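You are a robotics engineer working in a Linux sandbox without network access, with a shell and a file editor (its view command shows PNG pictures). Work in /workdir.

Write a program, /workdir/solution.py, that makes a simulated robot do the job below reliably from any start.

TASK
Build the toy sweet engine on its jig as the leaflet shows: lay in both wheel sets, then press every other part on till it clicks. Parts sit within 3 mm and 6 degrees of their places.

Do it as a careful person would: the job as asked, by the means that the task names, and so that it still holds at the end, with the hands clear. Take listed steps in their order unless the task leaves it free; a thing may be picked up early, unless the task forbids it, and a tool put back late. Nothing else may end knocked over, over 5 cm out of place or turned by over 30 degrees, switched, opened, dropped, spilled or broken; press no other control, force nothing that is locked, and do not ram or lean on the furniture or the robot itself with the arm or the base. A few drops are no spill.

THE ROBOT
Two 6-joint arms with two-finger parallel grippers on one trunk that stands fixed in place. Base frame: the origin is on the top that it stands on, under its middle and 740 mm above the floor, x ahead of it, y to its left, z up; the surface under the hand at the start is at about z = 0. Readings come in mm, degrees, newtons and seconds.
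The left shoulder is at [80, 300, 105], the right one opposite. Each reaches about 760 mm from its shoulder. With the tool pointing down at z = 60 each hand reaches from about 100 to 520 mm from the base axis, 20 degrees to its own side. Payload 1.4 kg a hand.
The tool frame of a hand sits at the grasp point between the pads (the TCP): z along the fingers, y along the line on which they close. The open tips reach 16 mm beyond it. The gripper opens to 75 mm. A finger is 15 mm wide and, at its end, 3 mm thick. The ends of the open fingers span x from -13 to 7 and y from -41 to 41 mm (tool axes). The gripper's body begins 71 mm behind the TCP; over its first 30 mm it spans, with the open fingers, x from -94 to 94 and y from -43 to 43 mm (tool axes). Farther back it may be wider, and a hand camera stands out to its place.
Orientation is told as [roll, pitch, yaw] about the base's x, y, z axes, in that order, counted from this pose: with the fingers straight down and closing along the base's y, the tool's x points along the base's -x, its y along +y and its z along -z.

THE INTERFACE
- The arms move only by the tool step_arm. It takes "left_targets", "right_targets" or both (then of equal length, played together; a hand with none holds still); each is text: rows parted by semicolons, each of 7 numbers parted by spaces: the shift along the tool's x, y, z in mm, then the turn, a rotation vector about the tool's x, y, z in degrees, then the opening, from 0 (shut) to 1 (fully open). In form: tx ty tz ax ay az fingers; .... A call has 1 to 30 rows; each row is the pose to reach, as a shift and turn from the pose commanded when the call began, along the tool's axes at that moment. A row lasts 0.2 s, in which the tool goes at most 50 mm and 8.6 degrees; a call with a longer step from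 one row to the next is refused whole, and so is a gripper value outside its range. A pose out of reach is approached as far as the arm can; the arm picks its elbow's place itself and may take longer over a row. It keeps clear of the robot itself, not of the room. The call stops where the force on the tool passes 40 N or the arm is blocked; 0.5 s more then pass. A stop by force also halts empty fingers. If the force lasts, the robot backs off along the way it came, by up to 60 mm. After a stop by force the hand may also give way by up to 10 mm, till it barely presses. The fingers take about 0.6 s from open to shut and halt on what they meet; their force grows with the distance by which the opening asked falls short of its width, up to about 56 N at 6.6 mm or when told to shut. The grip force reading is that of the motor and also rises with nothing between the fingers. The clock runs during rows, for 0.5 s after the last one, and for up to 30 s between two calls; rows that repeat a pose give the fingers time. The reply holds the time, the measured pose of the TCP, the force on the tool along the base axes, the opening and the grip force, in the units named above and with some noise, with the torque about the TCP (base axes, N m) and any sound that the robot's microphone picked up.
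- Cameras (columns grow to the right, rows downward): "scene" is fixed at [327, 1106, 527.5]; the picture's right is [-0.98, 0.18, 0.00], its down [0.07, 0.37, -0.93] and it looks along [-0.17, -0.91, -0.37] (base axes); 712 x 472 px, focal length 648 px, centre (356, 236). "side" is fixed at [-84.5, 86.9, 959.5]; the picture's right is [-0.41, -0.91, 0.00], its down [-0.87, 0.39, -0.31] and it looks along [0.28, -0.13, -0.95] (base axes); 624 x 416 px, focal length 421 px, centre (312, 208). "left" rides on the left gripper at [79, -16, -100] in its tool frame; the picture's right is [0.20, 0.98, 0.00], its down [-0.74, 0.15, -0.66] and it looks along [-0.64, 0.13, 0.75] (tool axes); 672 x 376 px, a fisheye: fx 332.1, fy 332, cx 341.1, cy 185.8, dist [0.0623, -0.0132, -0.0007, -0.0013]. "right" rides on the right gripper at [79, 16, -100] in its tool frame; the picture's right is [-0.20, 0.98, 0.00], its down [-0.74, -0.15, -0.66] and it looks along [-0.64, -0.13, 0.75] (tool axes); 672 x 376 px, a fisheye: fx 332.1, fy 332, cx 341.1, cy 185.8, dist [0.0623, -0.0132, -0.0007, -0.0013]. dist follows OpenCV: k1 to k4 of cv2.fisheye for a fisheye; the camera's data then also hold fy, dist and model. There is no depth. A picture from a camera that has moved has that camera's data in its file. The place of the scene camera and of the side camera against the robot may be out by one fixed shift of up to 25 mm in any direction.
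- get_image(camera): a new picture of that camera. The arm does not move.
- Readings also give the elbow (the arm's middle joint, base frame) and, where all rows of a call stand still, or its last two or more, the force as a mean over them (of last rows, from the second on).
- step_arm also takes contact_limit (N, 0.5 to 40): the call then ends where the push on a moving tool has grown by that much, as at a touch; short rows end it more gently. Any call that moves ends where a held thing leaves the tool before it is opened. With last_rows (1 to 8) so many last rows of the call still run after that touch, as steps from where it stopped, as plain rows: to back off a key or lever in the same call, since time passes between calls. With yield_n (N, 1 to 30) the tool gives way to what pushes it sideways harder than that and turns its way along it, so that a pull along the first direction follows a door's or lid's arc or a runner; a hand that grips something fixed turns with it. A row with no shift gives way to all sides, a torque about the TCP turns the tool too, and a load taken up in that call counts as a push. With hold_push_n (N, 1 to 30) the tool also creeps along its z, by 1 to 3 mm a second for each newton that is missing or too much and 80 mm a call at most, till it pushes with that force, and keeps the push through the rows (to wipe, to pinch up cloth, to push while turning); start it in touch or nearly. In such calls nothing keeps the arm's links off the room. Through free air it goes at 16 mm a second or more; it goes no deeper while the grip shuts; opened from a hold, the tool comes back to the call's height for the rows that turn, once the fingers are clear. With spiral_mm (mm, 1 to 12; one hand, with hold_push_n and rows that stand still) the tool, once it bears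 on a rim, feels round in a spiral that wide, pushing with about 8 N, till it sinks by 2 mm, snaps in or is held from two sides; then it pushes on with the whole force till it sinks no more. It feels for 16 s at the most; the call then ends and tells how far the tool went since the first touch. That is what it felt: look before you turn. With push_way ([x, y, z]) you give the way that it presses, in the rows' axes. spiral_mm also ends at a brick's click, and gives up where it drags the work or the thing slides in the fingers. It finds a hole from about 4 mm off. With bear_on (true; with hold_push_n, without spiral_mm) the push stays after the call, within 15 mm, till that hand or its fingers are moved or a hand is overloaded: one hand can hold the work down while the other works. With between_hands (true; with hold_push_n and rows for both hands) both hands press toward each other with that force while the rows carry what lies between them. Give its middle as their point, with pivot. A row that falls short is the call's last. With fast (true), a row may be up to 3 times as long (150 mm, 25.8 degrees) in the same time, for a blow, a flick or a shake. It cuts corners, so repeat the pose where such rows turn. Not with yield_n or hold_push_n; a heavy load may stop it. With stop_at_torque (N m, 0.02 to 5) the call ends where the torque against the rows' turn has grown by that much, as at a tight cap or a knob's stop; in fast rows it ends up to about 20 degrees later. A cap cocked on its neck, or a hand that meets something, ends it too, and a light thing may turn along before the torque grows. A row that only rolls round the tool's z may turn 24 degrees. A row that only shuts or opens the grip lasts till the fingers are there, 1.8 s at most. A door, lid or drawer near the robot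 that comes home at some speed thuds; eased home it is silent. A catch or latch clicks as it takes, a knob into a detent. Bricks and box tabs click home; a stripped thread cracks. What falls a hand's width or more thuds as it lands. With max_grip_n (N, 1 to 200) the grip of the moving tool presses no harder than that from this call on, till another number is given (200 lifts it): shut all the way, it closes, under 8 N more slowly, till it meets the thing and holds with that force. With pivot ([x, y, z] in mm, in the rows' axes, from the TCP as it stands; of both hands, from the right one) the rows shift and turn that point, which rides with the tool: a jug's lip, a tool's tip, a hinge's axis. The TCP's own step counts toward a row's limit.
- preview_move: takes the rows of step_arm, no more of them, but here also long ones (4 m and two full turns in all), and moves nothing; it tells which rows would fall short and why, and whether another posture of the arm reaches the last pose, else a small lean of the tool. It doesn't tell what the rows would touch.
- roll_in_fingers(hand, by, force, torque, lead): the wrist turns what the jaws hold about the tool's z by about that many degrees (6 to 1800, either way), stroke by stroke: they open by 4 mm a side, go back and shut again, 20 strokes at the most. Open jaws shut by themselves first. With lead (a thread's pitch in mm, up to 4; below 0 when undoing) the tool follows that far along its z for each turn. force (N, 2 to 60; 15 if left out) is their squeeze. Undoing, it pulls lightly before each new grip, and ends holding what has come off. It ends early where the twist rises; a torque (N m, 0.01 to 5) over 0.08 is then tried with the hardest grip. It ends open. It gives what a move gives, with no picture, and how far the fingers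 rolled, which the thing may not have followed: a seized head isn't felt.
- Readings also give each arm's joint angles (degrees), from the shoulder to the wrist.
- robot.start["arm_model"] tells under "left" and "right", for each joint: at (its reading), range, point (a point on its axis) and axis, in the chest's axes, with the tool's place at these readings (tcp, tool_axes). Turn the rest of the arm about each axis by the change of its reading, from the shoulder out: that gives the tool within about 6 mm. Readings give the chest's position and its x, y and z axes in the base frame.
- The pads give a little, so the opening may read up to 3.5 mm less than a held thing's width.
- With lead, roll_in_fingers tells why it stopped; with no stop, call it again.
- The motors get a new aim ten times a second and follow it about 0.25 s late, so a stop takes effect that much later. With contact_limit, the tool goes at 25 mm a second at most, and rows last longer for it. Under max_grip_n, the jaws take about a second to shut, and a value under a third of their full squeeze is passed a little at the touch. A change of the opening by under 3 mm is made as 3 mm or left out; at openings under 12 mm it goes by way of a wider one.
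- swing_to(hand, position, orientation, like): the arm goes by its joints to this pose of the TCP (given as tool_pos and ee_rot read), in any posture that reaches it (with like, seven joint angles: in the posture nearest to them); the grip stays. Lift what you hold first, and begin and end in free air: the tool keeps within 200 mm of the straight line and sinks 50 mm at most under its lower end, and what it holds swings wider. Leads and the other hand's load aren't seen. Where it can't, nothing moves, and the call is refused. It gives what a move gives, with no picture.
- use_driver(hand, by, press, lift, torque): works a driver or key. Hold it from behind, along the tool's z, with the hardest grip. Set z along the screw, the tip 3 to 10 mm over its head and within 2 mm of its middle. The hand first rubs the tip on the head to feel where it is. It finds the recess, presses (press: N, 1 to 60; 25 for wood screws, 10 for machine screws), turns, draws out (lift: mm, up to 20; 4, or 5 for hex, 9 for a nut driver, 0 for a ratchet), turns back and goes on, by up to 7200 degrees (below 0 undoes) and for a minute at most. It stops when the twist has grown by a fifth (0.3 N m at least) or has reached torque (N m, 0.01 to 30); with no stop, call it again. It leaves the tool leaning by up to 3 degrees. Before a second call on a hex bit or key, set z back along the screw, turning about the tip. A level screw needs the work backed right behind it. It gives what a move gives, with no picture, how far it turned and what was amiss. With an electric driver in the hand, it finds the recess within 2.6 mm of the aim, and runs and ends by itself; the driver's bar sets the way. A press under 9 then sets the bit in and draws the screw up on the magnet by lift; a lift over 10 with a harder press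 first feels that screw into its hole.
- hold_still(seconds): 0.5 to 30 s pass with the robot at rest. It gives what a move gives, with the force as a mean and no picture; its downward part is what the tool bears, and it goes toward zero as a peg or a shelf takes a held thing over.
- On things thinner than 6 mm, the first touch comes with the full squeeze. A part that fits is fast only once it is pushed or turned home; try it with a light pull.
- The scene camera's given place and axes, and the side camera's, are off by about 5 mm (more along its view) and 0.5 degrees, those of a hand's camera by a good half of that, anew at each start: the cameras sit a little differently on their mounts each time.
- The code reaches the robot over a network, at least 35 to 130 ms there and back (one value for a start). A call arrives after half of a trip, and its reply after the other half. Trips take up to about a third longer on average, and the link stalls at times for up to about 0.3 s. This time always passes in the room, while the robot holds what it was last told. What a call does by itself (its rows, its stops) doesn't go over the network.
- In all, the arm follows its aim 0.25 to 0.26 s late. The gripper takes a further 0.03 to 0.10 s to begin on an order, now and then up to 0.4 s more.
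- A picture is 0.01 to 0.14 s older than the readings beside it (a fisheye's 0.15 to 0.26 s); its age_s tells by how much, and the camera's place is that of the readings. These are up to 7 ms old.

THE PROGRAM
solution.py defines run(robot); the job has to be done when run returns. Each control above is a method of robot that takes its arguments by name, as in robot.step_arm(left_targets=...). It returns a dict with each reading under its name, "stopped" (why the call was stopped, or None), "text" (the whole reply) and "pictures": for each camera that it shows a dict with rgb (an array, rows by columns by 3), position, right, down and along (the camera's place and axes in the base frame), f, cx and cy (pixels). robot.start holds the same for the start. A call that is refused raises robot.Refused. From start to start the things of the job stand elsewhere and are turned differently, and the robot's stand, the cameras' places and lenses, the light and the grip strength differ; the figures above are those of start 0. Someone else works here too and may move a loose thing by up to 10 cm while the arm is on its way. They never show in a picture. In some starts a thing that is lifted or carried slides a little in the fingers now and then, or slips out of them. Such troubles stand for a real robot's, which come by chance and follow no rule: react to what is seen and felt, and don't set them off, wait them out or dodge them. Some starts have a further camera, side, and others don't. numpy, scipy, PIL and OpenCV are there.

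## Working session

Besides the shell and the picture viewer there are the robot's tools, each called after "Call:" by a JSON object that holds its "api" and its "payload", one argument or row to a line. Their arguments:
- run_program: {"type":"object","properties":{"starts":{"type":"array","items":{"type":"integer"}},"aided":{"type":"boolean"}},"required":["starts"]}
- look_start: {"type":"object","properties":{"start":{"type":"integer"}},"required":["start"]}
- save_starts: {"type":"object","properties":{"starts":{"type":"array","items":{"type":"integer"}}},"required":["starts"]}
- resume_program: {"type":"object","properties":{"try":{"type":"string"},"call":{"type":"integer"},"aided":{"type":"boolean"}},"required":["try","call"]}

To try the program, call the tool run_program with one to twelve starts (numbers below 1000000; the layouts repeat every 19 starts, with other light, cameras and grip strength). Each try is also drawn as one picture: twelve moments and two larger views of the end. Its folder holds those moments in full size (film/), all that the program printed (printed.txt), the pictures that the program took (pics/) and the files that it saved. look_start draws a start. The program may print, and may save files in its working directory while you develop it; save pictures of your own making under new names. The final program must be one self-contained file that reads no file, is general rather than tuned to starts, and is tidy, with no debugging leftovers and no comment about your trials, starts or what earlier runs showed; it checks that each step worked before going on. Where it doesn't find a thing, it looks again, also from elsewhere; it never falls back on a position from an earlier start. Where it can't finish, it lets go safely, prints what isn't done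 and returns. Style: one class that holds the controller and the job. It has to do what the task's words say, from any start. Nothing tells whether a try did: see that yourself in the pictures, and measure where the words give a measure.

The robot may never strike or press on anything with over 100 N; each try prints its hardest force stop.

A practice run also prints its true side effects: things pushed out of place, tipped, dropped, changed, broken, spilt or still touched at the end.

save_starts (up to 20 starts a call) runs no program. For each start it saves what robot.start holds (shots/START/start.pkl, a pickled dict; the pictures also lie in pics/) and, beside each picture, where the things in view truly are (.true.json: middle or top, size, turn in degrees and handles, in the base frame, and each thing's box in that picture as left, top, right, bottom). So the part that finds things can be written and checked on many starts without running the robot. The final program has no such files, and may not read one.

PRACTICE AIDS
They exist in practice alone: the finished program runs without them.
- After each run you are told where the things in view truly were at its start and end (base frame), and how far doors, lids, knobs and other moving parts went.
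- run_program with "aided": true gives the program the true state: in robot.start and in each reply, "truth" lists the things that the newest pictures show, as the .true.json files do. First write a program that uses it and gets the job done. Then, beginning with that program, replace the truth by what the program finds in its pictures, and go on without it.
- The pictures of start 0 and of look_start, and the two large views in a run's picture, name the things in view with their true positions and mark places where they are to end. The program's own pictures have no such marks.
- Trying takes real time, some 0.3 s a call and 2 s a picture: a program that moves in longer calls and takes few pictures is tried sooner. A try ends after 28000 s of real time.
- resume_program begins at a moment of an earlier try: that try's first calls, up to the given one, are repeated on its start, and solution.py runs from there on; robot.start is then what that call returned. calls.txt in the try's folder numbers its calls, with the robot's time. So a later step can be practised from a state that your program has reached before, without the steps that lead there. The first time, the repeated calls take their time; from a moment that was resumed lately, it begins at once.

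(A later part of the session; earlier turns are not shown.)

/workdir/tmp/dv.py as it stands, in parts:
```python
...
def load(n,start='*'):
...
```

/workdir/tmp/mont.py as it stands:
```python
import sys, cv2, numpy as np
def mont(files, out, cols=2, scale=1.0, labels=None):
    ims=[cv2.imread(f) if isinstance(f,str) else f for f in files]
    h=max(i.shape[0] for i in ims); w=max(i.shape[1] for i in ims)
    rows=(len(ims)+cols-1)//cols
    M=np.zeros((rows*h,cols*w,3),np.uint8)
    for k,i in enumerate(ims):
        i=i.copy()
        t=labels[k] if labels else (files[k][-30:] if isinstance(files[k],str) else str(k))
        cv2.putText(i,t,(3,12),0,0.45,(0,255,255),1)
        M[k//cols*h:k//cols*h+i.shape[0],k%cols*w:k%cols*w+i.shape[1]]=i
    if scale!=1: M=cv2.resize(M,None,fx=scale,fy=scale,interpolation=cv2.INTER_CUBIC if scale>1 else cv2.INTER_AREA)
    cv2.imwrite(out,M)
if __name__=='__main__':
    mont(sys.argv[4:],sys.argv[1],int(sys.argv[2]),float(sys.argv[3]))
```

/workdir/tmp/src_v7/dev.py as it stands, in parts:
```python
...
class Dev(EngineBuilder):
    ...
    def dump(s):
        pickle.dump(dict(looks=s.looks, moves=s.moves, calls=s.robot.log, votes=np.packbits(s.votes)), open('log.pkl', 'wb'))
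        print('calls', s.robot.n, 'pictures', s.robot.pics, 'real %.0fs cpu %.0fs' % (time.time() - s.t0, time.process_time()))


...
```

Call:
{"api": "run_program", "payload": {
  "starts": [112,113,114,115,116,117,118,120,121,125,126,130],
  "aided": true
}}

```text
start 112: the program ran to its end; ended at 1014 s after 766 calls; force stops 0; side effects: none; picture: runs/025_start112/film.png
truly, at the start (base frame, mm): wheel set middle [138.0, 144.0, 14.0], turned -106.0 degrees; wheel set middle [198.0, 249.0, 14.0], turned -100.0 degrees; engine deck middle [318.0, 22.0, 8.0], turned -89.0 degrees; sweet-filled boiler middle [216.0, -295.0, 15.0], turned 68.0 degrees; engine cab middle [377.0, 78.0, 16.0], turned 97.0 degrees; cab roof middle [277.0, -127.0, 7.0], turned 13.0 degrees; coal bunker middle [356.0, -146.0, 11.0], turned -38.0 degrees; engine chimney middle [304.0, -213.0, 9.0], turned 140.0 degrees; steam dome middle [309.0, 180.0, 8.0], turned 6.0 degrees; hopper lid middle [387.0, 365.0, 15.0], turned -84.0 degrees; straw magazine middle [247.0, 310.0, 32.0], turned 6.0 degrees; spill pan middle [250.0, 386.0, 9.0], turned 6.0 degrees; filling nozzle middle [363.0, 478.0, 20.0], turned -84.0 degrees; filling nozzle middle [317.0, 473.0, 20.0], turned -84.0 degrees; filling nozzle middle [271.0, 469.0, 20.0], turned -84.0 degrees; nozzle drying block middle [271.0, 469.0, 12.0], turned 6.0 degrees
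truly, at the end (base frame, mm): wheel set middle [225.0, 78.0, 21.0], turned -84.0 degrees; wheel set middle [233.0, -2.0, 21.0], turned -84.0 degrees; engine deck middle [229.0, 37.0, 36.0], turned -83.0 degrees; sweet-filled boiler middle [226.0, 68.0, 60.0], turned -83.0 degrees; engine cab middle [232.0, 13.0, 63.0], turned 97.0 degrees; cab roof middle [232.0, 13.0, 90.0], turned 97.0 degrees; coal bunker middle [236.0, -18.0, 51.0], turned -84.0 degrees; engine chimney middle [223.0, 89.0, 90.0], turned 128.0 degrees; steam dome middle [227.0, 57.0, 86.0], turned 149.0 degrees; straw magazine middle [247.0, 310.0, 32.0], turned 6.0 degrees; spill pan middle [250.0, 386.0, 9.0], turned 6.0 degrees; filling nozzle middle [226.0, 464.0, 20.0], turned -84.0 degrees; filling nozzle middle [271.0, 469.0, 20.0], turned -84.0 degrees; filling nozzle middle [180.0, 460.0, 20.0], turned -84.0 degrees; filling nozzle middle [317.0, 473.0, 20.0], turned -84.0 degrees; nozzle drying block middle [271.0, 469.0, 12.0], turned 6.0 degrees
0]] stic [0.19 0.09 0.15 0.16 0.2  0.08]
                                                                                                                                                                                                                                                                                                                                                                                                                                                                                                                                                                                                                                                                                                                                                                                                                                                                                                                                                                                                                                                                                                                                                                                                                                                                                                                                                              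                                                                                                                                                                                                                                                                                                                                                                                                                                                                                                                                                                                                                                                                                                                                                                                                                                                                                                                                                                                                                                                                                                                                  
[]
calls 766 pictures 210 real 1264s cpu 146s
NOTES [] []

start 113: the program ran to its end; ended at 3583 s after 2778 calls; force stops 0; side effects: none; picture: runs/025_start113/film.png
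truly, at the start (base frame, mm): wheel set middle [121.0, 161.0, 14.0], turned -74.0 degrees; wheel set middle [275.0, 197.0, 14.0], turned -86.0 degrees; engine deck middle [380.0, -36.0, 8.0], turned 120.0 degrees; sweet-filled boiler middle [116.0, 55.0, 15.0], turned 9.0 degrees; engine cab middle [181.0, -127.0, 16.0], turned -24.0 degrees; cab roof middle [328.0, -194.0, 7.0], turned 12.0 degrees; coal bunker middle [396.0, 133.0, 11.0], turned 171.0 degrees; engine chimney middle [311.0, 88.0, 9.0], turned 149.0 degrees; steam dome middle [271.0, -232.0, 8.0], turned -159.0 degrees; hopper lid middle [422.0, 369.0, 15.0], turned -86.0 degrees; straw magazine middle [280.0, 319.0, 32.0], turned 4.0 degrees; spill pan middle [285.0, 395.0, 9.0], turned 4.0 degrees; filling nozzle middle [401.0, 483.0, 20.0], turned -86.0 degrees; filling nozzle middle [355.0, 480.0, 20.0], turned -86.0 degrees; filling nozzle middle [309.0, 477.0, 20.0], turned -86.0 degrees; nozzle drying block middle [309.0, 477.0, 12.0], turned 4.0 degrees
truly, at the end (base frame, mm): wheel set middle [251.0, 86.0, 21.0], turned -87.0 degrees; wheel set middle [256.0, 7.0, 21.0], turned -87.0 degrees; engine deck middle [253.0, 47.0, 36.0], turned -87.0 degrees; sweet-filled boiler middle [251.0, 78.0, 60.0], turned -88.0 degrees; engine cab middle [254.0, 22.0, 63.0], turned -87.0 degrees; cab roof middle [241.0, 42.0, 89.0], turned 69.0 degrees; coal bunker middle [256.0, -9.0, 51.0], turned -87.0 degrees; engine chimney middle [311.0, 88.0, 9.0], turned 149.0 degrees; steam dome middle [271.0, -232.0, 8.0], turned -159.0 degrees; straw magazine middle [280.0, 319.0, 32.0], turned 4.0 degrees; filling nozzle middle [217.0, 470.0, 20.0], turned -86.0 degrees; filling nozzle middle [263.0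, 473.0, 20.0], turned -86.0 degrees; spill pan middle [285.0, 395.0, 9.0], turned 4.0 degrees; filling nozzle middle [309.0, 477.0, 20.0], turned -86.0 degrees; nozzle drying block middle [309.0, 477.0, 12.0], turned 4.0 degrees; filling nozzle middle [355.0, 480.0, 20.0], turned -86.0 degrees
                                                                                                                                                                                                                                                                                                                                                                                                                                                                                                                                                                                                                                                                                                                                                                                                                                                                                                                                                                                                                                                                                                                                                                                                                                                                                                                                                                                                                                                                                                                                                                                                                                                                                                                                                                                                                                                                                                                                                                                                                                                                                                                    
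['roof', 'chimney', 'dome']
calls 2778 pictures 706 real 3230s cpu 534s
NOTES ['#589 roof: the way there is barred', '#601 find roof', '#759 find roof', '#835 room roof', '#867 roof: it is not where it was', '#869 find roof', '#891 roof: it is not where it was', '#893 find roof', '#983 room roof', '#1011 roof: it is not where it was', '#1013 find roof', '#1182 find roof', '#1341 find roof', '#1500 find roof'] ['#588 stopped in row 23 (right hand): the held']

start 114: the program ran to its end; ended at 1052 s after 769 calls; force stops 0; side effects: none; picture: runs/025_start114/film.png
truly, at the start (base frame, mm): wheel set middle [170.0, 264.0, 14.0], turned -50.0 degrees; wheel set middle [294.0, 253.0, 14.0], turned -99.0 degrees; engine deck middle [365.0, -13.0, 8.0], turned -77.0 degrees; sweet-filled boiler middle [365.0, 306.0, 15.0], turned -95.0 degrees; engine cab middle [215.0, -221.0, 16.0], turned 148.0 degrees; cab roof middle [368.0, -257.0, 7.0], turned 53.0 degrees; coal bunker middle [182.0, -45.0, 11.0], turned -162.0 degrees; engine chimney middle [109.0, 126.0, 9.0], turned -109.0 degrees; steam dome middle [175.0, 195.0, 8.0], turned -46.0 degrees; hopper lid middle [356.0, 415.0, 15.0], turned -78.0 degrees; straw magazine middle [223.0, 346.0, 32.0], turned 12.0 degrees; spill pan middle [217.0, 422.0, 9.0], turned 12.0 degrees; filling nozzle middle [320.0, 525.0, 20.0], turned -78.0 degrees; filling nozzle middle [275.0, 516.0, 20.0], turned -78.0 degrees; filling nozzle middle [230.0, 506.0, 20.0], turned -78.0 degrees; engine chassis middle [234.0, 80.0, 24.0], turned -78.0 degrees
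truly, at the end (base frame, mm): wheel set middle [227.0, 113.0, 21.0], turned -78.0 degrees; wheel set middle [244.0, 34.0, 21.0], turned -78.0 degrees; engine deck middle [235.0, 73.0, 36.0], turned -79.0 degrees; sweet-filled boiler middle [229.0, 103.0, 60.0], turned -78.0 degrees; engine cab middle [240.0, 48.0, 63.0], turned -79.0 degrees; cab roof middle [240.0, 48.0, 90.0], turned 102.0 degrees; coal bunker middle [246.0, 18.0, 51.0], turned -79.0 degrees; engine chimney middle [225.0, 124.0, 90.0], turned 174.0 degrees; steam dome middle [231.0, 93.0, 86.0], turned 59.0 degrees; straw magazine middle [223.0, 346.0, 32.0], turned 12.0 degrees; spill pan middle [217.0, 422.0, 9.0], turned 12.0 degrees; filling nozzle middle [230.0, 506.0, 20.0], turned -78.0 degrees; filling nozzle middle [185.0, 496.0, 20.0], turned -78.0 degrees; hopper lid middle [356.0, 415.0, 15.0], turned -78.0 degrees; filling nozzle middle [140.0, 487.0, 20.0], turned -78.0 degrees; nozzle drying block middle [230.0, 506.0, 12.0], turned 12.0 degrees
                                                                                                                                                                                                                                                                                                                                                                                                                                                                                                                                                                                                                                                                                                                                                                                                                                                                                                                                                                                                                                                                                                                                                                                                                                                                                                                                                                                                     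                                                                                                                                                                                                                                                                                                                                                                                                                                                                                                                                                                                                                                                                                                                                                                                                                                                                                                                                                                                                          
[]
calls 769 pictures 199 real 1257s cpu 149s
NOTES ['#94 front wheels: the way there is barred', '#104 room front wheels', '#131 shove front wheels', '#154 find front wheels'] []

start 115: the program ran to its end; ended at 980 s after 731 calls; force stops 0; side effects: none; picture: runs/025_start115/film.png
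truly, at the start (base frame, mm): wheel set middle [122.0, 94.0, 14.0], turned -59.0 degrees; wheel set middle [376.0, 29.0, 14.0], turned -114.0 degrees; engine deck middle [383.0, -88.0, 8.0], turned -111.0 degrees; sweet-filled boiler middle [480.0, -247.0, 15.0], turned -145.0 degrees; engine cab middle [99.0, 18.0, 16.0], turned 70.0 degrees; cab roof middle [156.0, -66.0, 7.0], turned -144.0 degrees; coal bunker middle [278.0, -229.0, 11.0], turned 41.0 degrees; engine chimney middle [157.0, -159.0, 9.0], turned -125.0 degrees; steam dome middle [308.0, -155.0, 8.0], turned -1.0 degrees; hopper lid middle [396.0, 315.0, 15.0], turned -79.0 degrees; filling nozzle middle [362.0, 426.0, 20.0], turned -79.0 degrees; straw magazine middle [261.0, 249.0, 32.0], turned 11.0 degrees; filling nozzle middle [317.0, 417.0, 20.0], turned -79.0 degrees; spill pan middle [257.0, 324.0, 9.0], turned 11.0 degrees; filling nozzle middle [271.0, 409.0, 20.0], turned -79.0 degrees; nozzle drying block middle [271.0, 409.0, 12.0], turned 11.0 degrees
truly, at the end (base frame, mm): wheel set middle [273.0, -65.0, 21.0], turned -80.0 degrees; wheel set middle [259.0, 15.0, 21.0], turned -79.0 degrees; engine deck middle [266.0, -25.0, 36.0], turned -79.0 degrees; sweet-filled boiler middle [261.0, 6.0, 60.0], turned -80.0 degrees; engine cab middle [271.0, -49.0, 63.0], turned 100.0 degrees; cab roof middle [271.0, -49.0, 90.0], turned 100.0 degrees; coal bunker middle [277.0, -79.0, 51.0], turned -79.0 degrees; engine chimney middle [257.0, 27.0, 90.0], turned -44.0 degrees; steam dome middle [263.0, -5.0, 86.0], turned -48.0 degrees; filling nozzle middle [226.0, 400.0, 20.0], turned -79.0 degrees; filling nozzle middle [271.0, 409.0, 20.0], turned -79.0 degrees; filling nozzle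 middle [181.0, 392.0, 20.0], turned -79.0 degrees; filling nozzle middle [317.0, 417.0, 20.0], turned -79.0 degrees; nozzle drying block middle [271.0, 409.0, 12.0], turned 11.0 degrees; spill pan middle [257.0, 324.0, 9.0], turned 11.0 degrees; straw magazine middle [261.0, 249.0, 32.0], turned 11.0 degrees
.25 0.18 0.18 0.17 0.12]
                                                                                                                                                                                                                                                                                                                                                                                                                                                                                                                                                                                                                                                                                                                                                                                                                                                                                                                                                                                                                                                                                                                                                                                                                                                                                                                                                                                                                                                                                                                                                                                                                                                                                                                                                                                                                                                                                                                                                                                                                                                                                                                                                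                                                                                                                                                                                                                                                                                                                                                
[]
calls 731 pictures 200 real 1180s cpu 142s
NOTES ['#466 find roof'] []

start 116: the program ran to its end; ended at 970 s after 705 calls; force stops 0; side effects: none; picture: runs/025_start116/film.png
truly, at the start (base frame, mm): wheel set middle [159.0, 190.0, 14.0], turned -93.0 degrees; wheel set middle [285.0, 221.0, 14.0], turned -91.0 degrees; engine deck middle [389.0, -10.0, 8.0], turned -75.0 degrees; sweet-filled boiler middle [385.0, -175.0, 15.0], turned 121.0 degrees; engine cab middle [170.0, -148.0, 16.0], turned 80.0 degrees; cab roof middle [256.0, -206.0, 7.0], turned -111.0 degrees; coal bunker middle [397.0, 94.0, 11.0], turned -174.0 degrees; engine chimney middle [163.0, 97.0, 9.0], turned -116.0 degrees; steam dome middle [291.0, -149.0, 8.0], turned 0.0 degrees; hopper lid middle [414.0, 340.0, 15.0], turned -89.0 degrees; straw magazine middle [269.0, 298.0, 32.0], turned 1.0 degrees; spill pan middle [278.0, 373.0, 9.0], turned 1.0 degrees; filling nozzle middle [399.0, 454.0, 20.0], turned -89.0 degrees; filling nozzle middle [353.0, 454.0, 20.0], turned -89.0 degrees; filling nozzle middle [307.0, 453.0, 20.0], turned -89.0 degrees; nozzle drying block middle [307.0, 453.0, 12.0], turned 1.0 degrees
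truly, at the end (base frame, mm): wheel set middle [228.0, 68.0, 21.0], turned -89.0 degrees; wheel set middle [229.0, -12.0, 21.0], turned -90.0 degrees; engine deck middle [228.0, 27.0, 36.0], turned -88.0 degrees; sweet-filled boiler middle [227.0, 58.0, 60.0], turned -88.0 degrees; engine cab middle [228.0, 2.0, 63.0], turned 91.0 degrees; cab roof middle [228.0, 2.0, 90.0], turned -89.0 degrees; coal bunker middle [230.0, -29.0, 51.0], turned -87.0 degrees; engine chimney middle [226.0, 79.0, 90.0], turned -5.0 degrees; steam dome middle [227.0, 47.0, 86.0], turned -106.0 degrees; straw magazine middle [269.0, 298.0, 32.0], turned 1.0 degrees; filling nozzle middle [261.0, 453.0, 20.0], turned -89.0 degrees; filling nozzle middle [215.0, 452.0, 20.0], turned -89.0 degrees; spill pan middle [278.0, 373.0, 9.0], turned 1.0 degrees; filling nozzle middle [307.0, 453.0, 20.0], turned -89.0 degrees; nozzle drying block middle [307.0, 453.0, 12.0], turned 1.0 degrees; hopper lid middle [414.0, 340.0, 15.0], turned -89.0 degrees
1]] stic [0.25 0.17 0.19 0.19 0.21 0.34]
                                                                                                                                                                                                                                                                                                                                                                                                                                                                                                                                                                                                                                                                                                                                                                                                                                                                                                                                                                                                                                                                                                                                                                                                                                                                                                                                                                  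                                                                                                                                                                                                                                                                                                                                                                                                                                                                                                                                                                                                                                                                                                                                                                                                                                                                                                                                                                                                                                                                                                                              
[]
calls 705 pictures 197 real 1169s cpu 142s
NOTES [] []

start 117: the program ran to its end; ended at 1049 s after 762 calls; force stops 0; side effects: none; picture: runs/025_start117/film.png
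truly, at the start (base frame, mm): wheel set middle [134.0, 138.0, 14.0], turned -122.0 degrees; wheel set middle [253.0, 185.0, 14.0], turned -113.0 degrees; engine deck middle [360.0, -50.0, 8.0], turned 64.0 degrees; sweet-filled boiler middle [321.0, -327.0, 15.0], turned 11.0 degrees; engine cab middle [269.0, -139.0, 16.0], turned 114.0 degrees; cab roof middle [182.0, -191.0, 7.0], turned 62.0 degrees; coal bunker middle [99.0, 37.0, 11.0], turned 167.0 degrees; engine chimney middle [215.0, -326.0, 9.0], turned 21.0 degrees; steam dome middle [388.0, 169.0, 8.0], turned -13.0 degrees; hopper lid middle [414.0, 336.0, 15.0], turned -87.0 degrees; straw magazine middle [272.0, 287.0, 32.0], turned 3.0 degrees; spill pan middle [278.0, 363.0, 9.0], turned 3.0 degrees; filling nozzle middle [394.0, 450.0, 20.0], turned -87.0 degrees; filling nozzle middle [349.0, 447.0, 20.0], turned -87.0 degrees; filling nozzle middle [303.0, 444.0, 20.0], turned -87.0 degrees; nozzle drying block middle [303.0, 444.0, 12.0], turned 3.0 degrees
truly, at the end (base frame, mm): wheel set middle [241.0, 54.0, 21.0], turned -86.0 degrees; wheel set middle [246.0, -25.0, 21.0], turned -86.0 degrees; engine deck middle [244.0, 15.0, 36.0], turned -86.0 degrees; sweet-filled boiler middle [241.0, 46.0, 60.0], turned -87.0 degrees; engine cab middle [245.0, -10.0, 63.0], turned 94.0 degrees; cab roof middle [245.0, -10.0, 90.0], turned 95.0 degrees; coal bunker middle [247.0, -41.0, 51.0], turned 94.0 degrees; engine chimney middle [240.0, 67.0, 90.0], turned 175.0 degrees; steam dome middle [242.0, 35.0, 86.0], turned 102.0 degrees; straw magazine middle [272.0, 287.0, 32.0], turned 3.0 degrees; filling nozzle middle [257.0, 442.0, 20.0], turned -87.0 degrees; filling nozzle middle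 [303.0, 444.0, 20.0], turned -87.0 degrees; spill pan middle [278.0, 363.0, 9.0], turned 3.0 degrees; nozzle drying block middle [303.0, 444.0, 12.0], turned 3.0 degrees; filling nozzle middle [349.0, 447.0, 20.0], turned -87.0 degrees; filling nozzle middle [394.0, 450.0, 20.0], turned -87.0 degrees
                                                                                                                                                                                                                                                                                                                                                                                                                                                                                                                                                                                                                                                                                                                                                                                                                                                                                                                                                                                                                                                                                                                                                                                                                                                                                                                                                                                                                                                                                                                                                                                                                                                                                                                                                                                                                                                                                                                                                                                                                                                                                                                                                                                 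                                                                                                                                                                                                                                        
[]
calls 762 pictures 205 real 1205s cpu 122s
NOTES ['#85 front wheels: it is not where it was', '#87 find front wheels', '#513 roof: it lies otherwise than planned'] []

start 118: the program ran to its end; ended at 1131 s after 847 calls; force stops 0; side effects: none; picture: runs/025_start118/film.png
truly, at the start (base frame, mm): wheel set middle [110.0, -101.0, 14.0], turned -119.0 degrees; wheel set middle [275.0, 2.0, 14.0], turned -129.0 degrees; engine deck middle [248.0, -500.0, 8.0], turned 166.0 degrees; sweet-filled boiler middle [170.0, -347.0, 15.0], turned 23.0 degrees; engine cab middle [330.0, -224.0, 16.0], turned -173.0 degrees; cab roof middle [68.0, -487.0, 7.0], turned 89.0 degrees; coal bunker middle [238.0, -406.0, 11.0], turned -96.0 degrees; engine chimney middle [327.0, -357.0, 9.0], turned -131.0 degrees; steam dome middle [291.0, -320.0, 8.0], turned -86.0 degrees; filling nozzle middle [381.0, 204.0, 20.0], turned -100.0 degrees; filling nozzle middle [426.0, 197.0, 20.0], turned -100.0 degrees; filling nozzle middle [335.0, 212.0, 20.0], turned -100.0 degrees; nozzle drying block middle [381.0, 204.0, 12.0], turned -10.0 degrees; filling nozzle middle [471.0, 189.0, 20.0], turned -100.0 degrees; powder stirrer middle [495.0, 357.0, 12.0], turned -100.0 degrees; filling nozzle middle [290.0, 219.0, 20.0], turned -100.0 degrees
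truly, at the end (base frame, mm): wheel set middle [219.0, -240.0, 21.0], turned -100.0 degrees; wheel set middle [232.0, -161.0, 21.0], turned -100.0 degrees; engine deck middle [226.0, -201.0, 36.0], turned -100.0 degrees; sweet-filled boiler middle [232.0, -170.0, 60.0], turned -101.0 degrees; engine cab middle [222.0, -225.0, 63.0], turned -101.0 degrees; cab roof middle [222.0, -225.0, 90.0], turned -101.0 degrees; coal bunker middle [217.0, -256.0, 51.0], turned 81.0 degrees; engine chimney middle [236.0, -149.0, 90.0], turned -41.0 degrees; steam dome middle [230.0, -181.0, 86.0], turned -95.0 degrees; filling nozzle middle [290.0, 219.0, 20.0], turned -100.0 degrees; filling nozzle middle [335.0, 212.0, 20.0], turned -100.0 degrees; engine chassis middle [227.0, -194.0, 24.0], turned -100.0 degrees; filling nozzle middle [381.0, 204.0, 20.0], turned -100.0 degrees; nozzle drying block middle [381.0, 204.0, 12.0], turned -10.0 degrees; filling nozzle middle [426.0, 197.0, 20.0], turned -100.0 degrees; leaflet middle [528.0, -313.0, 133.0], turned -104.0 degrees
 0.33]
                                                                                                                                                                                                                                                                                                                                                                                                                                                                                                                                                                                                                                                                                                                                                                                                                                                                                                                                                                                                                                                                                                                                                                                                                                                                                                                                                          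                                                                                                                                                                                                                                                                                                                                                                                                                                                                                                                                                                                                                                                                                                                                                                                                                                                                                                                                                                                                                                                                                                                                      
[]
calls 847 pictures 235 real 1352s cpu 143s
NOTES ['#147 find deck', '#226 room deck'] []

start 120: the program ran to its end; ended at 890 s after 636 calls; force stops 0; side effects: none; picture: runs/025_start120/film.png
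truly, at the start (base frame, mm): wheel set middle [337.0, 123.0, 14.0], turned -107.0 degrees; wheel set middle [246.0, 221.0, 14.0], turned -86.0 degrees; engine deck middle [379.0, 13.0, 8.0], turned -72.0 degrees; sweet-filled boiler middle [265.0, -194.0, 15.0], turned 21.0 degrees; engine cab middle [266.0, -113.0, 16.0], turned 180.0 degrees; cab roof middle [109.0, 26.0, 7.0], turned 131.0 degrees; coal bunker middle [389.0, -285.0, 11.0], turned -78.0 degrees; engine chimney middle [122.0, -174.0, 9.0], turned -112.0 degrees; steam dome middle [408.0, 183.0, 8.0], turned -125.0 degrees; hopper lid middle [396.0, 343.0, 15.0], turned -85.0 degrees; straw magazine middle [255.0, 290.0, 32.0], turned 5.0 degrees; filling nozzle middle [372.0, 456.0, 20.0], turned -85.0 degrees; spill pan middle [258.0, 365.0, 9.0], turned 5.0 degrees; filling nozzle middle [326.0, 452.0, 20.0], turned -85.0 degrees; filling nozzle middle [280.0, 448.0, 20.0], turned -85.0 degrees; nozzle drying block middle [280.0, 448.0, 12.0], turned 5.0 degrees
truly, at the end (base frame, mm): wheel set middle [230.0, 57.0, 21.0], turned -84.0 degrees; wheel set middle [238.0, -22.0, 21.0], turned -85.0 degrees; engine deck middle [234.0, 17.0, 36.0], turned -85.0 degrees; sweet-filled boiler middle [231.0, 48.0, 60.0], turned -85.0 degrees; engine cab middle [237.0, -8.0, 63.0], turned 95.0 degrees; cab roof middle [237.0, -8.0, 90.0], turned 95.0 degrees; coal bunker middle [239.0, -39.0, 51.0], turned -85.0 degrees; engine chimney middle [230.0, 69.0, 90.0], turned 53.0 degrees; steam dome middle [232.0, 37.0, 86.0], turned 100.0 degrees; straw magazine middle [255.0, 290.0, 32.0], turned 5.0 degrees; filling nozzle middle [235.0, 443.0, 20.0], turned -85.0 degrees; filling nozzle middle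 [280.0, 448.0, 20.0], turned -85.0 degrees; spill pan middle [258.0, 365.0, 9.0], turned 5.0 degrees; filling nozzle middle [326.0, 452.0, 20.0], turned -85.0 degrees; nozzle drying block middle [280.0, 448.0, 12.0], turned 5.0 degrees; filling nozzle middle [372.0, 456.0, 20.0], turned -85.0 degrees
2]] stic [0.27 0.14 0.15 0.12 0.18 0.16]
                                                                                                                                                                                                                                                                                                                                                                                                                                                                                                                                                                                                                                                                                                                                                                                                                                                                                                                                                                                                                                                                                                                                                                                                                                                                                                                                                                                                                                                                                                                                                                                                                                                                                                                                                                                                                                                                                                                                                                                                                                                                                                                                        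                                                                                                                                                                                                                                                                                                                                                        
[]
calls 636 pictures 176 real 1073s cpu 125s
NOTES [] []

start 121: the program ran to its end; ended at 1207 s after 911 calls; force stops 0; side effects: none; picture: runs/025_start121/film.png
truly, at the start (base frame, mm): wheel set middle [162.0, 235.0, 14.0], turned -106.0 degrees; wheel set middle [420.0, 258.0, 14.0], turned -68.0 degrees; engine deck middle [296.0, -94.0, 8.0], turned 96.0 degrees; sweet-filled boiler middle [144.0, -99.0, 15.0], turned 159.0 degrees; engine cab middle [357.0, 33.0, 16.0], turned -92.0 degrees; cab roof middle [145.0, 10.0, 7.0], turned 83.0 degrees; coal bunker middle [261.0, -203.0, 11.0], turned 121.0 degrees; engine chimney middle [325.0, 161.0, 9.0], turned 70.0 degrees; steam dome middle [150.0, 186.0, 8.0], turned 175.0 degrees; straw magazine middle [328.0, 370.0, 32.0], turned -5.0 degrees; hopper lid middle [476.0, 398.0, 15.0], turned -95.0 degrees; spill pan middle [344.0, 444.0, 9.0], turned -5.0 degrees; filling nozzle middle [426.0, 518.0, 20.0], turned -95.0 degrees; filling nozzle middle [381.0, 521.0, 20.0], turned -95.0 degrees; engine chassis middle [262.0, 112.0, 24.0], turned -95.0 degrees; filling nozzle middle [472.0, 514.0, 20.0], turned -95.0 degrees
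truly, at the end (base frame, mm): wheel set middle [266.0, 145.0, 21.0], turned 86.0 degrees; wheel set middle [259.0, 65.0, 21.0], turned -95.0 degrees; engine deck middle [261.0, 105.0, 36.0], turned -95.0 degrees; sweet-filled boiler middle [264.0, 135.0, 60.0], turned -95.0 degrees; engine cab middle [259.0, 80.0, 63.0], turned -95.0 degrees; cab roof middle [259.0, 80.0, 90.0], turned 85.0 degrees; coal bunker middle [256.0, 49.0, 51.0], turned -94.0 degrees; engine chimney middle [266.0, 156.0, 90.0], turned 4.0 degrees; steam dome middle [263.0, 125.0, 86.0], turned -33.0 degrees; straw magazine middle [328.0, 370.0, 32.0], turned -5.0 degrees; spill pan middle [344.0, 444.0, 9.0], turned -5.0 degrees; filling nozzle middle [289.0, 529.0, 20.0], turned -95.0 degrees; filling nozzle middle [335.0, 525.0, 20.0], turned -95.0 degrees; filling nozzle middle [381.0, 521.0, 20.0], turned -95.0 degrees; nozzle drying block middle [381.0, 521.0, 12.0], turned -5.0 degrees; engine chassis middle [262.0, 112.0, 24.0], turned -95.0 degrees
                                                                                                                                                                                                                                                                                                                                                                                                                                                                                                                                                                                                                                                                                                                                                                                                                                                                                                                                                                                                                                                                                                                                                                                                                                                                                                                                                                                                  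                                                                                                                                                                                                                                                                                                                                                                                                                                                                                                                                                                                                                                                                                                                                                                                                                                                                                
[]
calls 911 pictures 229 real 1378s cpu 182s
NOTES ['#94 front wheels: the arm is held up', '#115 front wheels: the arm is held up', '#310 boiler: it is not where it was', '#312 find boiler', '#593 roof: it lies otherwise than planned', '#643 room chimney', '#663 shove chimney', '#672 find chimney'] []

start 125: the program ran to its end; ended at 997 s after 683 calls; force stops 0; side effects: none; picture: runs/025_start125/film.png
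truly, at the start (base frame, mm): wheel set middle [157.0, 149.0, 14.0], turned -123.0 degrees; wheel set middle [295.0, 178.0, 14.0], turned -80.0 degrees; engine deck middle [271.0, -169.0, 8.0], turned -4.0 degrees; sweet-filled boiler middle [22.0, -123.0, 15.0], turned 141.0 degrees; engine cab middle [104.0, 35.0, 16.0], turned 74.0 degrees; cab roof middle [333.0, -258.0, 7.0], turned 121.0 degrees; coal bunker middle [257.0, -229.0, 11.0], turned -50.0 degrees; engine chimney middle [237.0, -336.0, 9.0], turned 121.0 degrees; steam dome middle [137.0, -91.0, 8.0], turned 72.0 degrees; spill pan middle [369.0, 312.0, 9.0], turned -10.0 degrees; straw magazine middle [347.0, 240.0, 32.0], turned -10.0 degrees; filling nozzle middle [412.0, 386.0, 20.0], turned -100.0 degrees; filling nozzle middle [367.0, 394.0, 20.0], turned -100.0 degrees; nozzle drying block middle [412.0, 386.0, 12.0], turned -10.0 degrees; hopper lid middle [497.0, 255.0, 15.0], turned -100.0 degrees; filling nozzle middle [503.0, 371.0, 20.0], turned -100.0 degrees
truly, at the end (base frame, mm): wheel set middle [263.0, 22.0, 21.0], turned -100.0 degrees; wheel set middle [250.0, -57.0, 21.0], turned -100.0 degrees; engine deck middle [257.0, -18.0, 36.0], turned -100.0 degrees; sweet-filled boiler middle [262.0, 12.0, 60.0], turned -100.0 degrees; engine cab middle [253.0, -43.0, 63.0], turned 80.0 degrees; cab roof middle [253.0, -43.0, 90.0], turned 80.0 degrees; coal bunker middle [247.0, -73.0, 51.0], turned 80.0 degrees; engine chimney middle [266.0, 33.0, 90.0], turned 35.0 degrees; steam dome middle [261.0, 2.0, 86.0], turned 101.0 degrees; filling nozzle middle [322.0, 402.0, 20.0], turned -100.0 degrees; straw magazine middle [347.0, 240.0, 32.0], turned -10.0 degrees; spill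 pan middle [369.0, 312.0, 9.0], turned -10.0 degrees; nozzle drying block middle [412.0, 386.0, 12.0], turned -10.0 degrees; hopper lid middle [497.0, 255.0, 15.0], turned -100.0 degrees; leaflet middle [525.0, -107.0, 133.0], turned -99.0 degrees; engine chassis middle [258.0, -11.0, 24.0], turned -100.0 degrees
                                                                                                                                                                                                                                                                                                                                                                                                                                                                                                                                                                                                                                                                                                                                                                                                                                                                                                                                                                                                                                                                                                                                                                                                                                                                                                                                                                                                                                                                                                                                                                                                                                                                                                                                                                                                                                                                                                                                                                                                                                                                                                                                                                    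                                                                                                                                                                                                                                                                                                                          
[]
calls 683 pictures 179 real 1170s cpu 128s
NOTES ['#473 roof: it lies otherwise than planned'] []

start 126: the program ran to its end; ended at 894 s after 674 calls; force stops 0; side effects: none; picture: runs/025_start126/film.png
truly, at the start (base frame, mm): wheel set middle [189.0, 221.0, 14.0], turned -83.0 degrees; wheel set middle [371.0, 170.0, 14.0], turned -63.0 degrees; engine deck middle [326.0, -51.0, 8.0], turned -65.0 degrees; sweet-filled boiler middle [133.0, -54.0, 15.0], turned 152.0 degrees; engine cab middle [183.0, -193.0, 16.0], turned -163.0 degrees; cab roof middle [84.0, -141.0, 7.0], turned -146.0 degrees; coal bunker middle [178.0, 166.0, 11.0], turned -16.0 degrees; engine chimney middle [302.0, 176.0, 9.0], turned 11.0 degrees; steam dome middle [372.0, 92.0, 8.0], turned -88.0 degrees; straw magazine middle [331.0, 285.0, 32.0], turned -11.0 degrees; spill pan middle [355.0, 357.0, 9.0], turned -11.0 degrees; hopper lid middle [481.0, 297.0, 15.0], turned -101.0 degrees; filling nozzle middle [445.0, 421.0, 20.0], turned -101.0 degrees; filling nozzle middle [400.0, 430.0, 20.0], turned -101.0 degrees; nozzle drying block middle [400.0, 430.0, 12.0], turned -11.0 degrees; filling nozzle middle [355.0, 438.0, 20.0], turned -101.0 degrees
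truly, at the end (base frame, mm): wheel set middle [242.0, 69.0, 21.0], turned -101.0 degrees; wheel set middle [228.0, -10.0, 21.0], turned -101.0 degrees; engine deck middle [236.0, 29.0, 36.0], turned -101.0 degrees; sweet-filled boiler middle [242.0, 59.0, 60.0], turned -102.0 degrees; engine cab middle [231.0, 4.0, 63.0], turned 80.0 degrees; cab roof middle [231.0, 4.0, 90.0], turned -100.0 degrees; coal bunker middle [225.0, -26.0, 51.0], turned 79.0 degrees; engine chimney middle [246.0, 80.0, 90.0], turned -77.0 degrees; steam dome middle [239.0, 49.0, 86.0], turned -56.0 degrees; filling nozzle middle [310.0, 447.0, 20.0], turned -101.0 degrees; straw magazine middle [331.0, 285.0, 32.0], turned -11.0 degrees; filling nozzle middle [355.0, 438.0, 20.0], turned -101.0 degrees; spill pan middle [355.0, 357.0, 9.0], turned -11.0 degrees; filling nozzle middle [400.0, 430.0, 20.0], turned -101.0 degrees; nozzle drying block middle [400.0, 430.0, 12.0], turned -11.0 degrees; filling nozzle middle [445.0, 421.0, 20.0], turned -101.0 degrees
4]] stic [0.26 0.12 0.15 0.11 0.29 0.28]
                                                                                                                                                                                                                                                                                                                                                                                                                                                                                                                                                                                                                                                                                                                                                                                                                                                                                                                                                                                                                                                                                                                                                                                                                                                                                                                                                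                                                                                                                                                                                                                                                                                                                                                                                                                                                                                                                                                                                                                                                                                                                                                                                                                                                                                                                                                                                                                                                                                                                                                
[]
calls 674 pictures 184 real 1118s cpu 133s
NOTES [] []

start 130: the program ran to its end; ended at 1141 s after 826 calls; force stops 0; side effects: none; picture: runs/025_start130/film.png
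truly, at the start (base frame, mm): wheel set middle [191.0, 198.0, 14.0], turned -115.0 degrees; wheel set middle [331.0, 191.0, 14.0], turned -92.0 degrees; engine deck middle [388.0, 48.0, 8.0], turned -86.0 degrees; sweet-filled boiler middle [107.0, -48.0, 15.0], turned -16.0 degrees; engine cab middle [216.0, -150.0, 16.0], turned -72.0 degrees; cab roof middle [120.0, -180.0, 7.0], turned 49.0 degrees; coal bunker middle [372.0, -137.0, 11.0], turned -55.0 degrees; engine chimney middle [320.0, -74.0, 9.0], turned -46.0 degrees; steam dome middle [270.0, 183.0, 8.0], turned -96.0 degrees; hopper lid middle [404.0, 357.0, 15.0], turned -88.0 degrees; straw magazine middle [261.0, 311.0, 32.0], turned 2.0 degrees; spill pan middle [267.0, 386.0, 9.0], turned 2.0 degrees; filling nozzle middle [386.0, 471.0, 20.0], turned -88.0 degrees; filling nozzle middle [340.0, 469.0, 20.0], turned -88.0 degrees; filling nozzle middle [294.0, 467.0, 20.0], turned -88.0 degrees; nozzle drying block middle [294.0, 467.0, 12.0], turned 2.0 degrees
truly, at the end (base frame, mm): wheel set middle [226.0, 80.0, 21.0], turned -87.0 degrees; wheel set middle [229.0, -1.0, 21.0], turned -87.0 degrees; engine deck middle [227.0, 39.0, 36.0], turned -87.0 degrees; sweet-filled boiler middle [226.0, 70.0, 60.0], turned -87.0 degrees; engine cab middle [228.0, 14.0, 63.0], turned -87.0 degrees; cab roof middle [228.0, 14.0, 90.0], turned 93.0 degrees; coal bunker middle [230.0, -17.0, 51.0], turned -87.0 degrees; engine chimney middle [225.0, 91.0, 90.0], turned 13.0 degrees; steam dome middle [226.0, 59.0, 86.0], turned 42.0 degrees; straw magazine middle [261.0, 311.0, 32.0], turned 2.0 degrees; filling nozzle middle [248.0, 465.0, 20.0], turned -88.0 degrees; filling nozzle middle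 [202.0, 463.0, 20.0], turned -88.0 degrees; spill pan middle [267.0, 386.0, 9.0], turned 2.0 degrees; filling nozzle middle [294.0, 467.0, 20.0], turned -88.0 degrees; filling nozzle middle [340.0, 469.0, 20.0], turned -88.0 degrees; nozzle drying block middle [294.0, 467.0, 12.0], turned 2.0 degrees
                                                                                                                                                                                                                                                                                                                                                                                                                                                                                                                                                                                                                                                                                                                                                                                                                                                                                                                                                                                                                                                                                                                                                                                                                                                                                                                                                                                                                                                                                                                                                                                                                                                                                                                                                                                                                                                                                                                                                                                                                                                                                                                                                                                 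                                                                                                                                                        
[]
calls 826 pictures 219 real 1324s cpu 166s
NOTES ['#127 rear wheels: it is not where it was', '#129 find rear wheels', '#516 room roof', '#542 shove roof', '#552 room roof', '#575 shove roof', '#590 find roof', '#601 roof: the arm is held up'] []
```

```bash
cd /workdir && grep -n -B14 -A12 "^   #588" runs/025_start113/printed.txt | cut -c1-240; ls runs/025_start113/pics | wc -l; ls -la runs/025_start113/log.pkl; grep -h "the held thing" runs/0*/printed.txt | grep "^   #" | cut -c1-250
```

```text
326-   #568 bunker SEATED off [-0.  0.  0. -0.  0. -0.]
327-      TRUE coal bunker [256.0, -9.0, 59.0] -87.0 1
328-      TRUE engine chassis [252.0, 54.0, 24.0] -86.0 0
329-  look 152 #569 l 0.3s cab:0.91 roof:0.90 dome:0.00(0.0) deck:0.00(0.0) jig:0.92(0.1) chass:0.00(0.0) bunke:0.65(0.4) rear :0.82(0.3) | new []
330-== checkpoint advance roof call 569 real 956s
331-  PLAN roof face 0 0.2s ('right', 'w', 38, 'tilt 0', 'pick tilt 0', 'to face', None, array([253.,  24.,  84.]), 'cost 0.5')
332-  look 153 #577 r 0.2s roof:0.93 dome:0.91 jig:0.65(0.3) | new []
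333-  look 154 #579 r 0.1s roof:0.91 dome:0.91 jig:0.61(0.2) | new []
334-  look 155 #581 r 0.1s roof:0.85 dome:0.92 | new []
335-   settle [-0.29 -0.11 -2.17 -0.07 -0.   -0.08] -> [ 0.04  0.16  0.72  0.16 -0.48 -0.09] in 1
336-  look 156 #584 r 0.1s roof:0.88 dome:0.90 | new []
337-  look 157 #586 r 0.2s roof:0.88 dome:0.91 jig:0.63(0.3) | new []
338-   #586 in hand [ 0.17 -0.04 -0.48  0.06 -0.49  0.13] gap 37.6 28.0
339-== checkpoint seat roof call 586 real 972s
340:   #588 {'stopped': 'stopped in row 23 (right hand): the held thing left the tool; the commanded pose is now the measured one'}
341-   MISHAP #589 roof: the way there is barred
342-      TRUE cab roof [328.0, -194.0, 35.0] 12.0 0
343-  look 158 #599 r 0.2s roof:0.00 dome:0.87(0.4) | new []
344-   #599 put False face 0 [ 323.21 -193.84    6.48]
345-      TRUE cab roof [241.0, 42.0, 89.0] 69.0 19
346-roof: the way there is barred
347-== checkpoint advance roof call 601 real 990s
348-   FIND roof
349-  look 159 #604 r 0.3s front:0.00(0.0) cab:0.55(0.2) dome:0.86 deck:0.68(0.1) jig:0.76(0.4) chass:0.61(0.1) bunke:0.64 chimn:0.78 rear :0.38(0.4) | new []
350-  look 160 #607 r 0.3s front:0.00(0.0) boile:0.00(0.0) cab:0.00(0.0) dome:0.72 deck:0.00(0.0) jig:0.66(0.3) chass:0.00(0.0) bunke:0.00(0.0) chimn:0.00(0.0) rear :0.00(0.0) | new []
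351-  look 161 #611 r 0.1s dome:0.79 | new []
352-  look 162 #617 l 0.4s front:0.00(0.0) boile:0.00(0.0) cab:0.00(0.0) dome:0.55 deck:0.99(0.0) jig:0.78(0.2) chass:0.00(0.0) bunke:0.00(0.0) chimn:0.00(0.0) rear :0.00(0.0) | new []
1420
-rw-r--r-- 1 agent agent 47003915 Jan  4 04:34 runs/025_start113/log.pkl
   #462 {'stopped': 'stopped in row 5 (right hand): the held thing left the tool; the commanded pose is now the measured one', 'stopped in row 5 (right hand)': 'the held thing left the tool; the commanded pose is now the measured one'}
   #440 {'stopped': 'stopped in row 10 (left hand): the held thing left the tool; the commanded pose is now the measured one', 'heard': 'thud'}
   #588 {'stopped': 'stopped in row 23 (right hand): the held thing left the tool; the commanded pose is now the measured one'}
```

```bash
cd /workdir && grep -n -E "^def |^class " tmp/dv.py; sed -n 1,50p tmp/dv.py | cut -c1-260
```

```text
7:class Pic(dict):
11:def folder(n,start='*'): return glob.glob('/workdir/runs/%03d_start%s'%(n,start))[0]
12:def load(n,start='*'):
22:class Fake:
26:def builder(snap=None):
30:def redo(L,b=None,wanted=None):
34:def overlay(L,b=None,Z=2,gamma=.7,crop=None):
44:def show(n,start,idx,cols=3,Z=1,**k):
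46:def heightmap(b,f='/workdir/tmp/b.png'):
49:def edges(L,name,b=None,Z=6,half=50):
61:def cp(n,start='*',call=None):
64:def dry(b,verbose=True):
79:def plot(series,xl,yl,title='',W=520,H=380):
86:def labelim(V):
import sys; sys.path[:0]=['/workdir','/workdir/tmp']
import pickle,glob,copy,time
import core
from core import *
from mont import mont
np.set_printoptions(suppress=True,linewidth=220,precision=2)
class Pic(dict):
    def __missing__(s,k):
        if k=='rgb': return cv2.imread(s['file'])[:,:,::-1].copy()
        raise KeyError(k)
def folder(n,start='*'): return glob.glob('/workdir/runs/%03d_start%s'%(n,start))[0]
def load(n,start='*'):
    d=folder(n,start); G=pickle.load(open(d+'/log.pkl','rb'))
    files=sorted(glob.glob(d+'/pics/*.png'),key=lambda f:int(f.split('/')[-1].split('_')[0]))[-len(G['looks']):]
    for L,f in zip(G['looks'],files):
        assert L['hand'] in f
        if 'rgb' not in L['picture']:
            L['picture']=Pic(L['picture'],file=f); k=len(L['before']['state']); R=np.zeros((k,k)); R[np.triu_indices(k)]=L['before']['covariance']
            L['before']['covariance']=L['after']['covariance']=R.T@R
    G['at']={L['n']:L for L in G['looks']}
    return G
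class Fake:
    Refused=ValueError
    def __init__(s): s.start=pickle.load(open('/workdir/shots/0/start.pkl','rb')); s.picture=None
    def get_image(s,camera): return {'pictures':{camera:s.picture}}
def builder(snap=None):
    b=EngineBuilder(Fake())
    if snap: vars(b).update(copy.deepcopy(snap))
    return b
def redo(L,b=None,wanted=None):
    if b is None: b=builder(L['before'])
    b.robot.picture=L['picture']
    return b,b.look(L['hand'],L['wanted'] if wanted is None else wanted,L['around'],L['fingers'])
def overlay(L,b=None,Z=2,gamma=.7,crop=None):
    b=b or builder(L['after']); V=prepare(L['picture'],None)
    im=cv2.resize((255*(L['picture']['rgb'][:,:,::-1]/255.)**gamma).astype(np.uint8),None,fx=Z,fy=Z,interpolation=cv2.INTER_CUBIC)
    for t in b.things.values(): t.doubts=0
    it=b.scenery(L['hand'])
    for k in range(len(it)-1):
        e=outline(V,it[k],it[:k]+it[k+1:])
        for (u,v),p in zip(project(V.lens,carry(it[k][1],e.points)),e.plain): cv2.circle(im,(int((u+.5)*Z*4-2),int((v+.5)*Z*4-2)),2,(0,255,0) if p else (255,0,255),-1,cv2.LINE_AA,2)
    if crop: im=im[int(crop[1]*Z):int(crop[3]*Z),int(crop[0]*Z):int(crop[2]*Z)]
    return np.ascontiguousarray(im)
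def show(n,start,idx,cols=3,Z=1,**k):
    G=load(n,start); mont([overlay(G['at'][i],Z=Z,**k) for i in idx],'/workdir/tmp/a.png',cols,1,[str(i) for i in idx])
def heightmap(b,f='/workdir/tmp/b.png'):
    H=b.free_space()[2]; im=cv2.applyColorMap((np.sqrt(H.clip(0,280)/280)*255).astype(np.uint8),cv2.COLORMAP_JET); im[H<0]=255
    cv2.imwrite(f,cv2.resize(np.ascontiguousarray(im[::-1,::-1]),None,fx=1.6,fy=1.6,interpolation=cv2.INTER_NEAREST))
def edges(L,name,b=None,Z=6,half=50):
    b=b or builder(L['after']); V=prepare(L['picture'],None); V.hand=L['hand']
```

```bash
cd /workdir && cat > tmp/g.py <<'EOF'
from dv import *
G=load(25,113)
for c in G['calls']:
    if 585<=c[0]<=601 and c[1]!='preview_move': r=c[3]; print(c[0],c[1],r['time_s'],r['right_tool_pos'],r['right_finger_gap'],r['right_gripper_force'],r.get('heard'),str(c[2].get('right_targets'))[-6:])
print([c[3]['text'][:700] for c in G['calls'] if c[0]==588][0])
print([(L['n'],L['hand'][0]) for L in G['looks'] if 600<L['n']<760 and any('roof' in str(t) for t in L['truth'])])
keep=[L for L in G['looks'] if 580<L['n']<1020]
for L in keep: L['before']['covariance']=L['before']['covariance'].astype(np.float32); del L['after']['covariance']; L['picture']=dict(L['picture'])
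pickle.dump(keep,open('/workdir/tmp/l113.pkl','wb'))
EOF
python3 tmp/g.py; grep -l "the held thing" runs/0*/printed.txt
```

```text
585 step_arm 766.2 [327.1, -189.4, 45.5] 37.6 28.0 None  0.000
588 step_arm 772.5 [244.5, 29.5, 125.8] 7.2 0.0 None  0.000
589 swing_to 773.2 [244.6, 29.6, 125.8] 0.0 43.6 None None
590 step_arm 774.0 [245.0, 29.3, 125.9] 0.0 43.8 None  0.000
591 step_arm 775.9 [244.6, 27.4, 149.6] 0.0 43.8 None  0.000
593 step_arm 780.4 [324.1, -192.9, 41.9] 0.0 43.7 None  0.000
594 step_arm 782.5 [328.8, -189.5, 22.4] 0.0 43.4 None  0.000
595 step_arm 784.3 [326.7, -191.3, 15.2] 0.0 44.1 None  0.000
596 step_arm 785.1 [327.1, -191.6, 16.0] 0.0 44.0 None  0.000
597 step_arm 786.4 [330.1, -206.6, 17.4] 53.2 0.1 None  0.720
598 step_arm 788.4 [330.7, -208.0, 52.1] 53.6 0.1 None  0.720
600 step_arm 789.3 [331.3, -207.8, 52.5] 53.6 0.0 None  0.720
601 step_arm 791.3 [331.6, -208.1, 79.1] 53.6 0.0 None  0.720
time_s: 772.5
left_tool_pos: [244.3, 353.0, 296.8]
left_ee_rot: [1.3, -35.1, 15.1]
left_force: [0.5, 1.0, 0.2]
left_ft_torque: [-0.03, 0.03, 0.01]
left_finger_gap: 48.3
left_gripper_force: 0.1
left_joint angles: [-14.8, -25.2, 0.0, 85.1, 85.0, 91.6, 0.3]
left_elbow: [-29.1, 275.9, 344.1]
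right_tool_pos: [244.5, 29.5, 125.8]
right_ee_rot: [1.0, -1.8, 92.8]
right_force: [-0.4, -0.6, 0.6]
right_ft_torque: [-0.01, -0.02, -0.02]
right_finger_gap: 7.2
right_gripper_force: 0.0
right_joint angles: [63.3, 32.5, 0.0, 62.2, 84.2, 88.2, -29.5]
right_elbow: [132.9, -155.0, 327.9]
right joints allow a turn about the tool's z of: [150.0, -90.0]
chest position: [0.1, -0.0, 105.2]
chest axes: [[1.0, 0.0, 0.0
[(604, 'r'), (607, 'r'), (611, 'r'), (617, 'l'), (620, 'l'), (623, 'l'), (627, 'l'), (630, 'l'), (633, 'l'), (636, 'l'), (640, 'l'), (643, 'l'), (648, 'r'), (651, 'r'), (654, 'r'), (658, 'r'), (661, 'r'), (664, 'r'), (667, 'r'), (671, 'r'), (674, 'r'), (679, 'r'), (691, 'r'), (697, 'l'), (703, 'l'), (709, 'r'), (712, 'r'), (715, 'r'), (718, 'r'), (724, 'l'), (728, 'l'), (731, 'l'), (737, 'r'), (741, 'r'), (744, 'r'), (747, 'r'), (753, 'l'), (756, 'l'), (759, 'l')]
runs/014_start9/printed.txt
runs/022_start22/printed.txt
runs/025_start113/printed.txt
```

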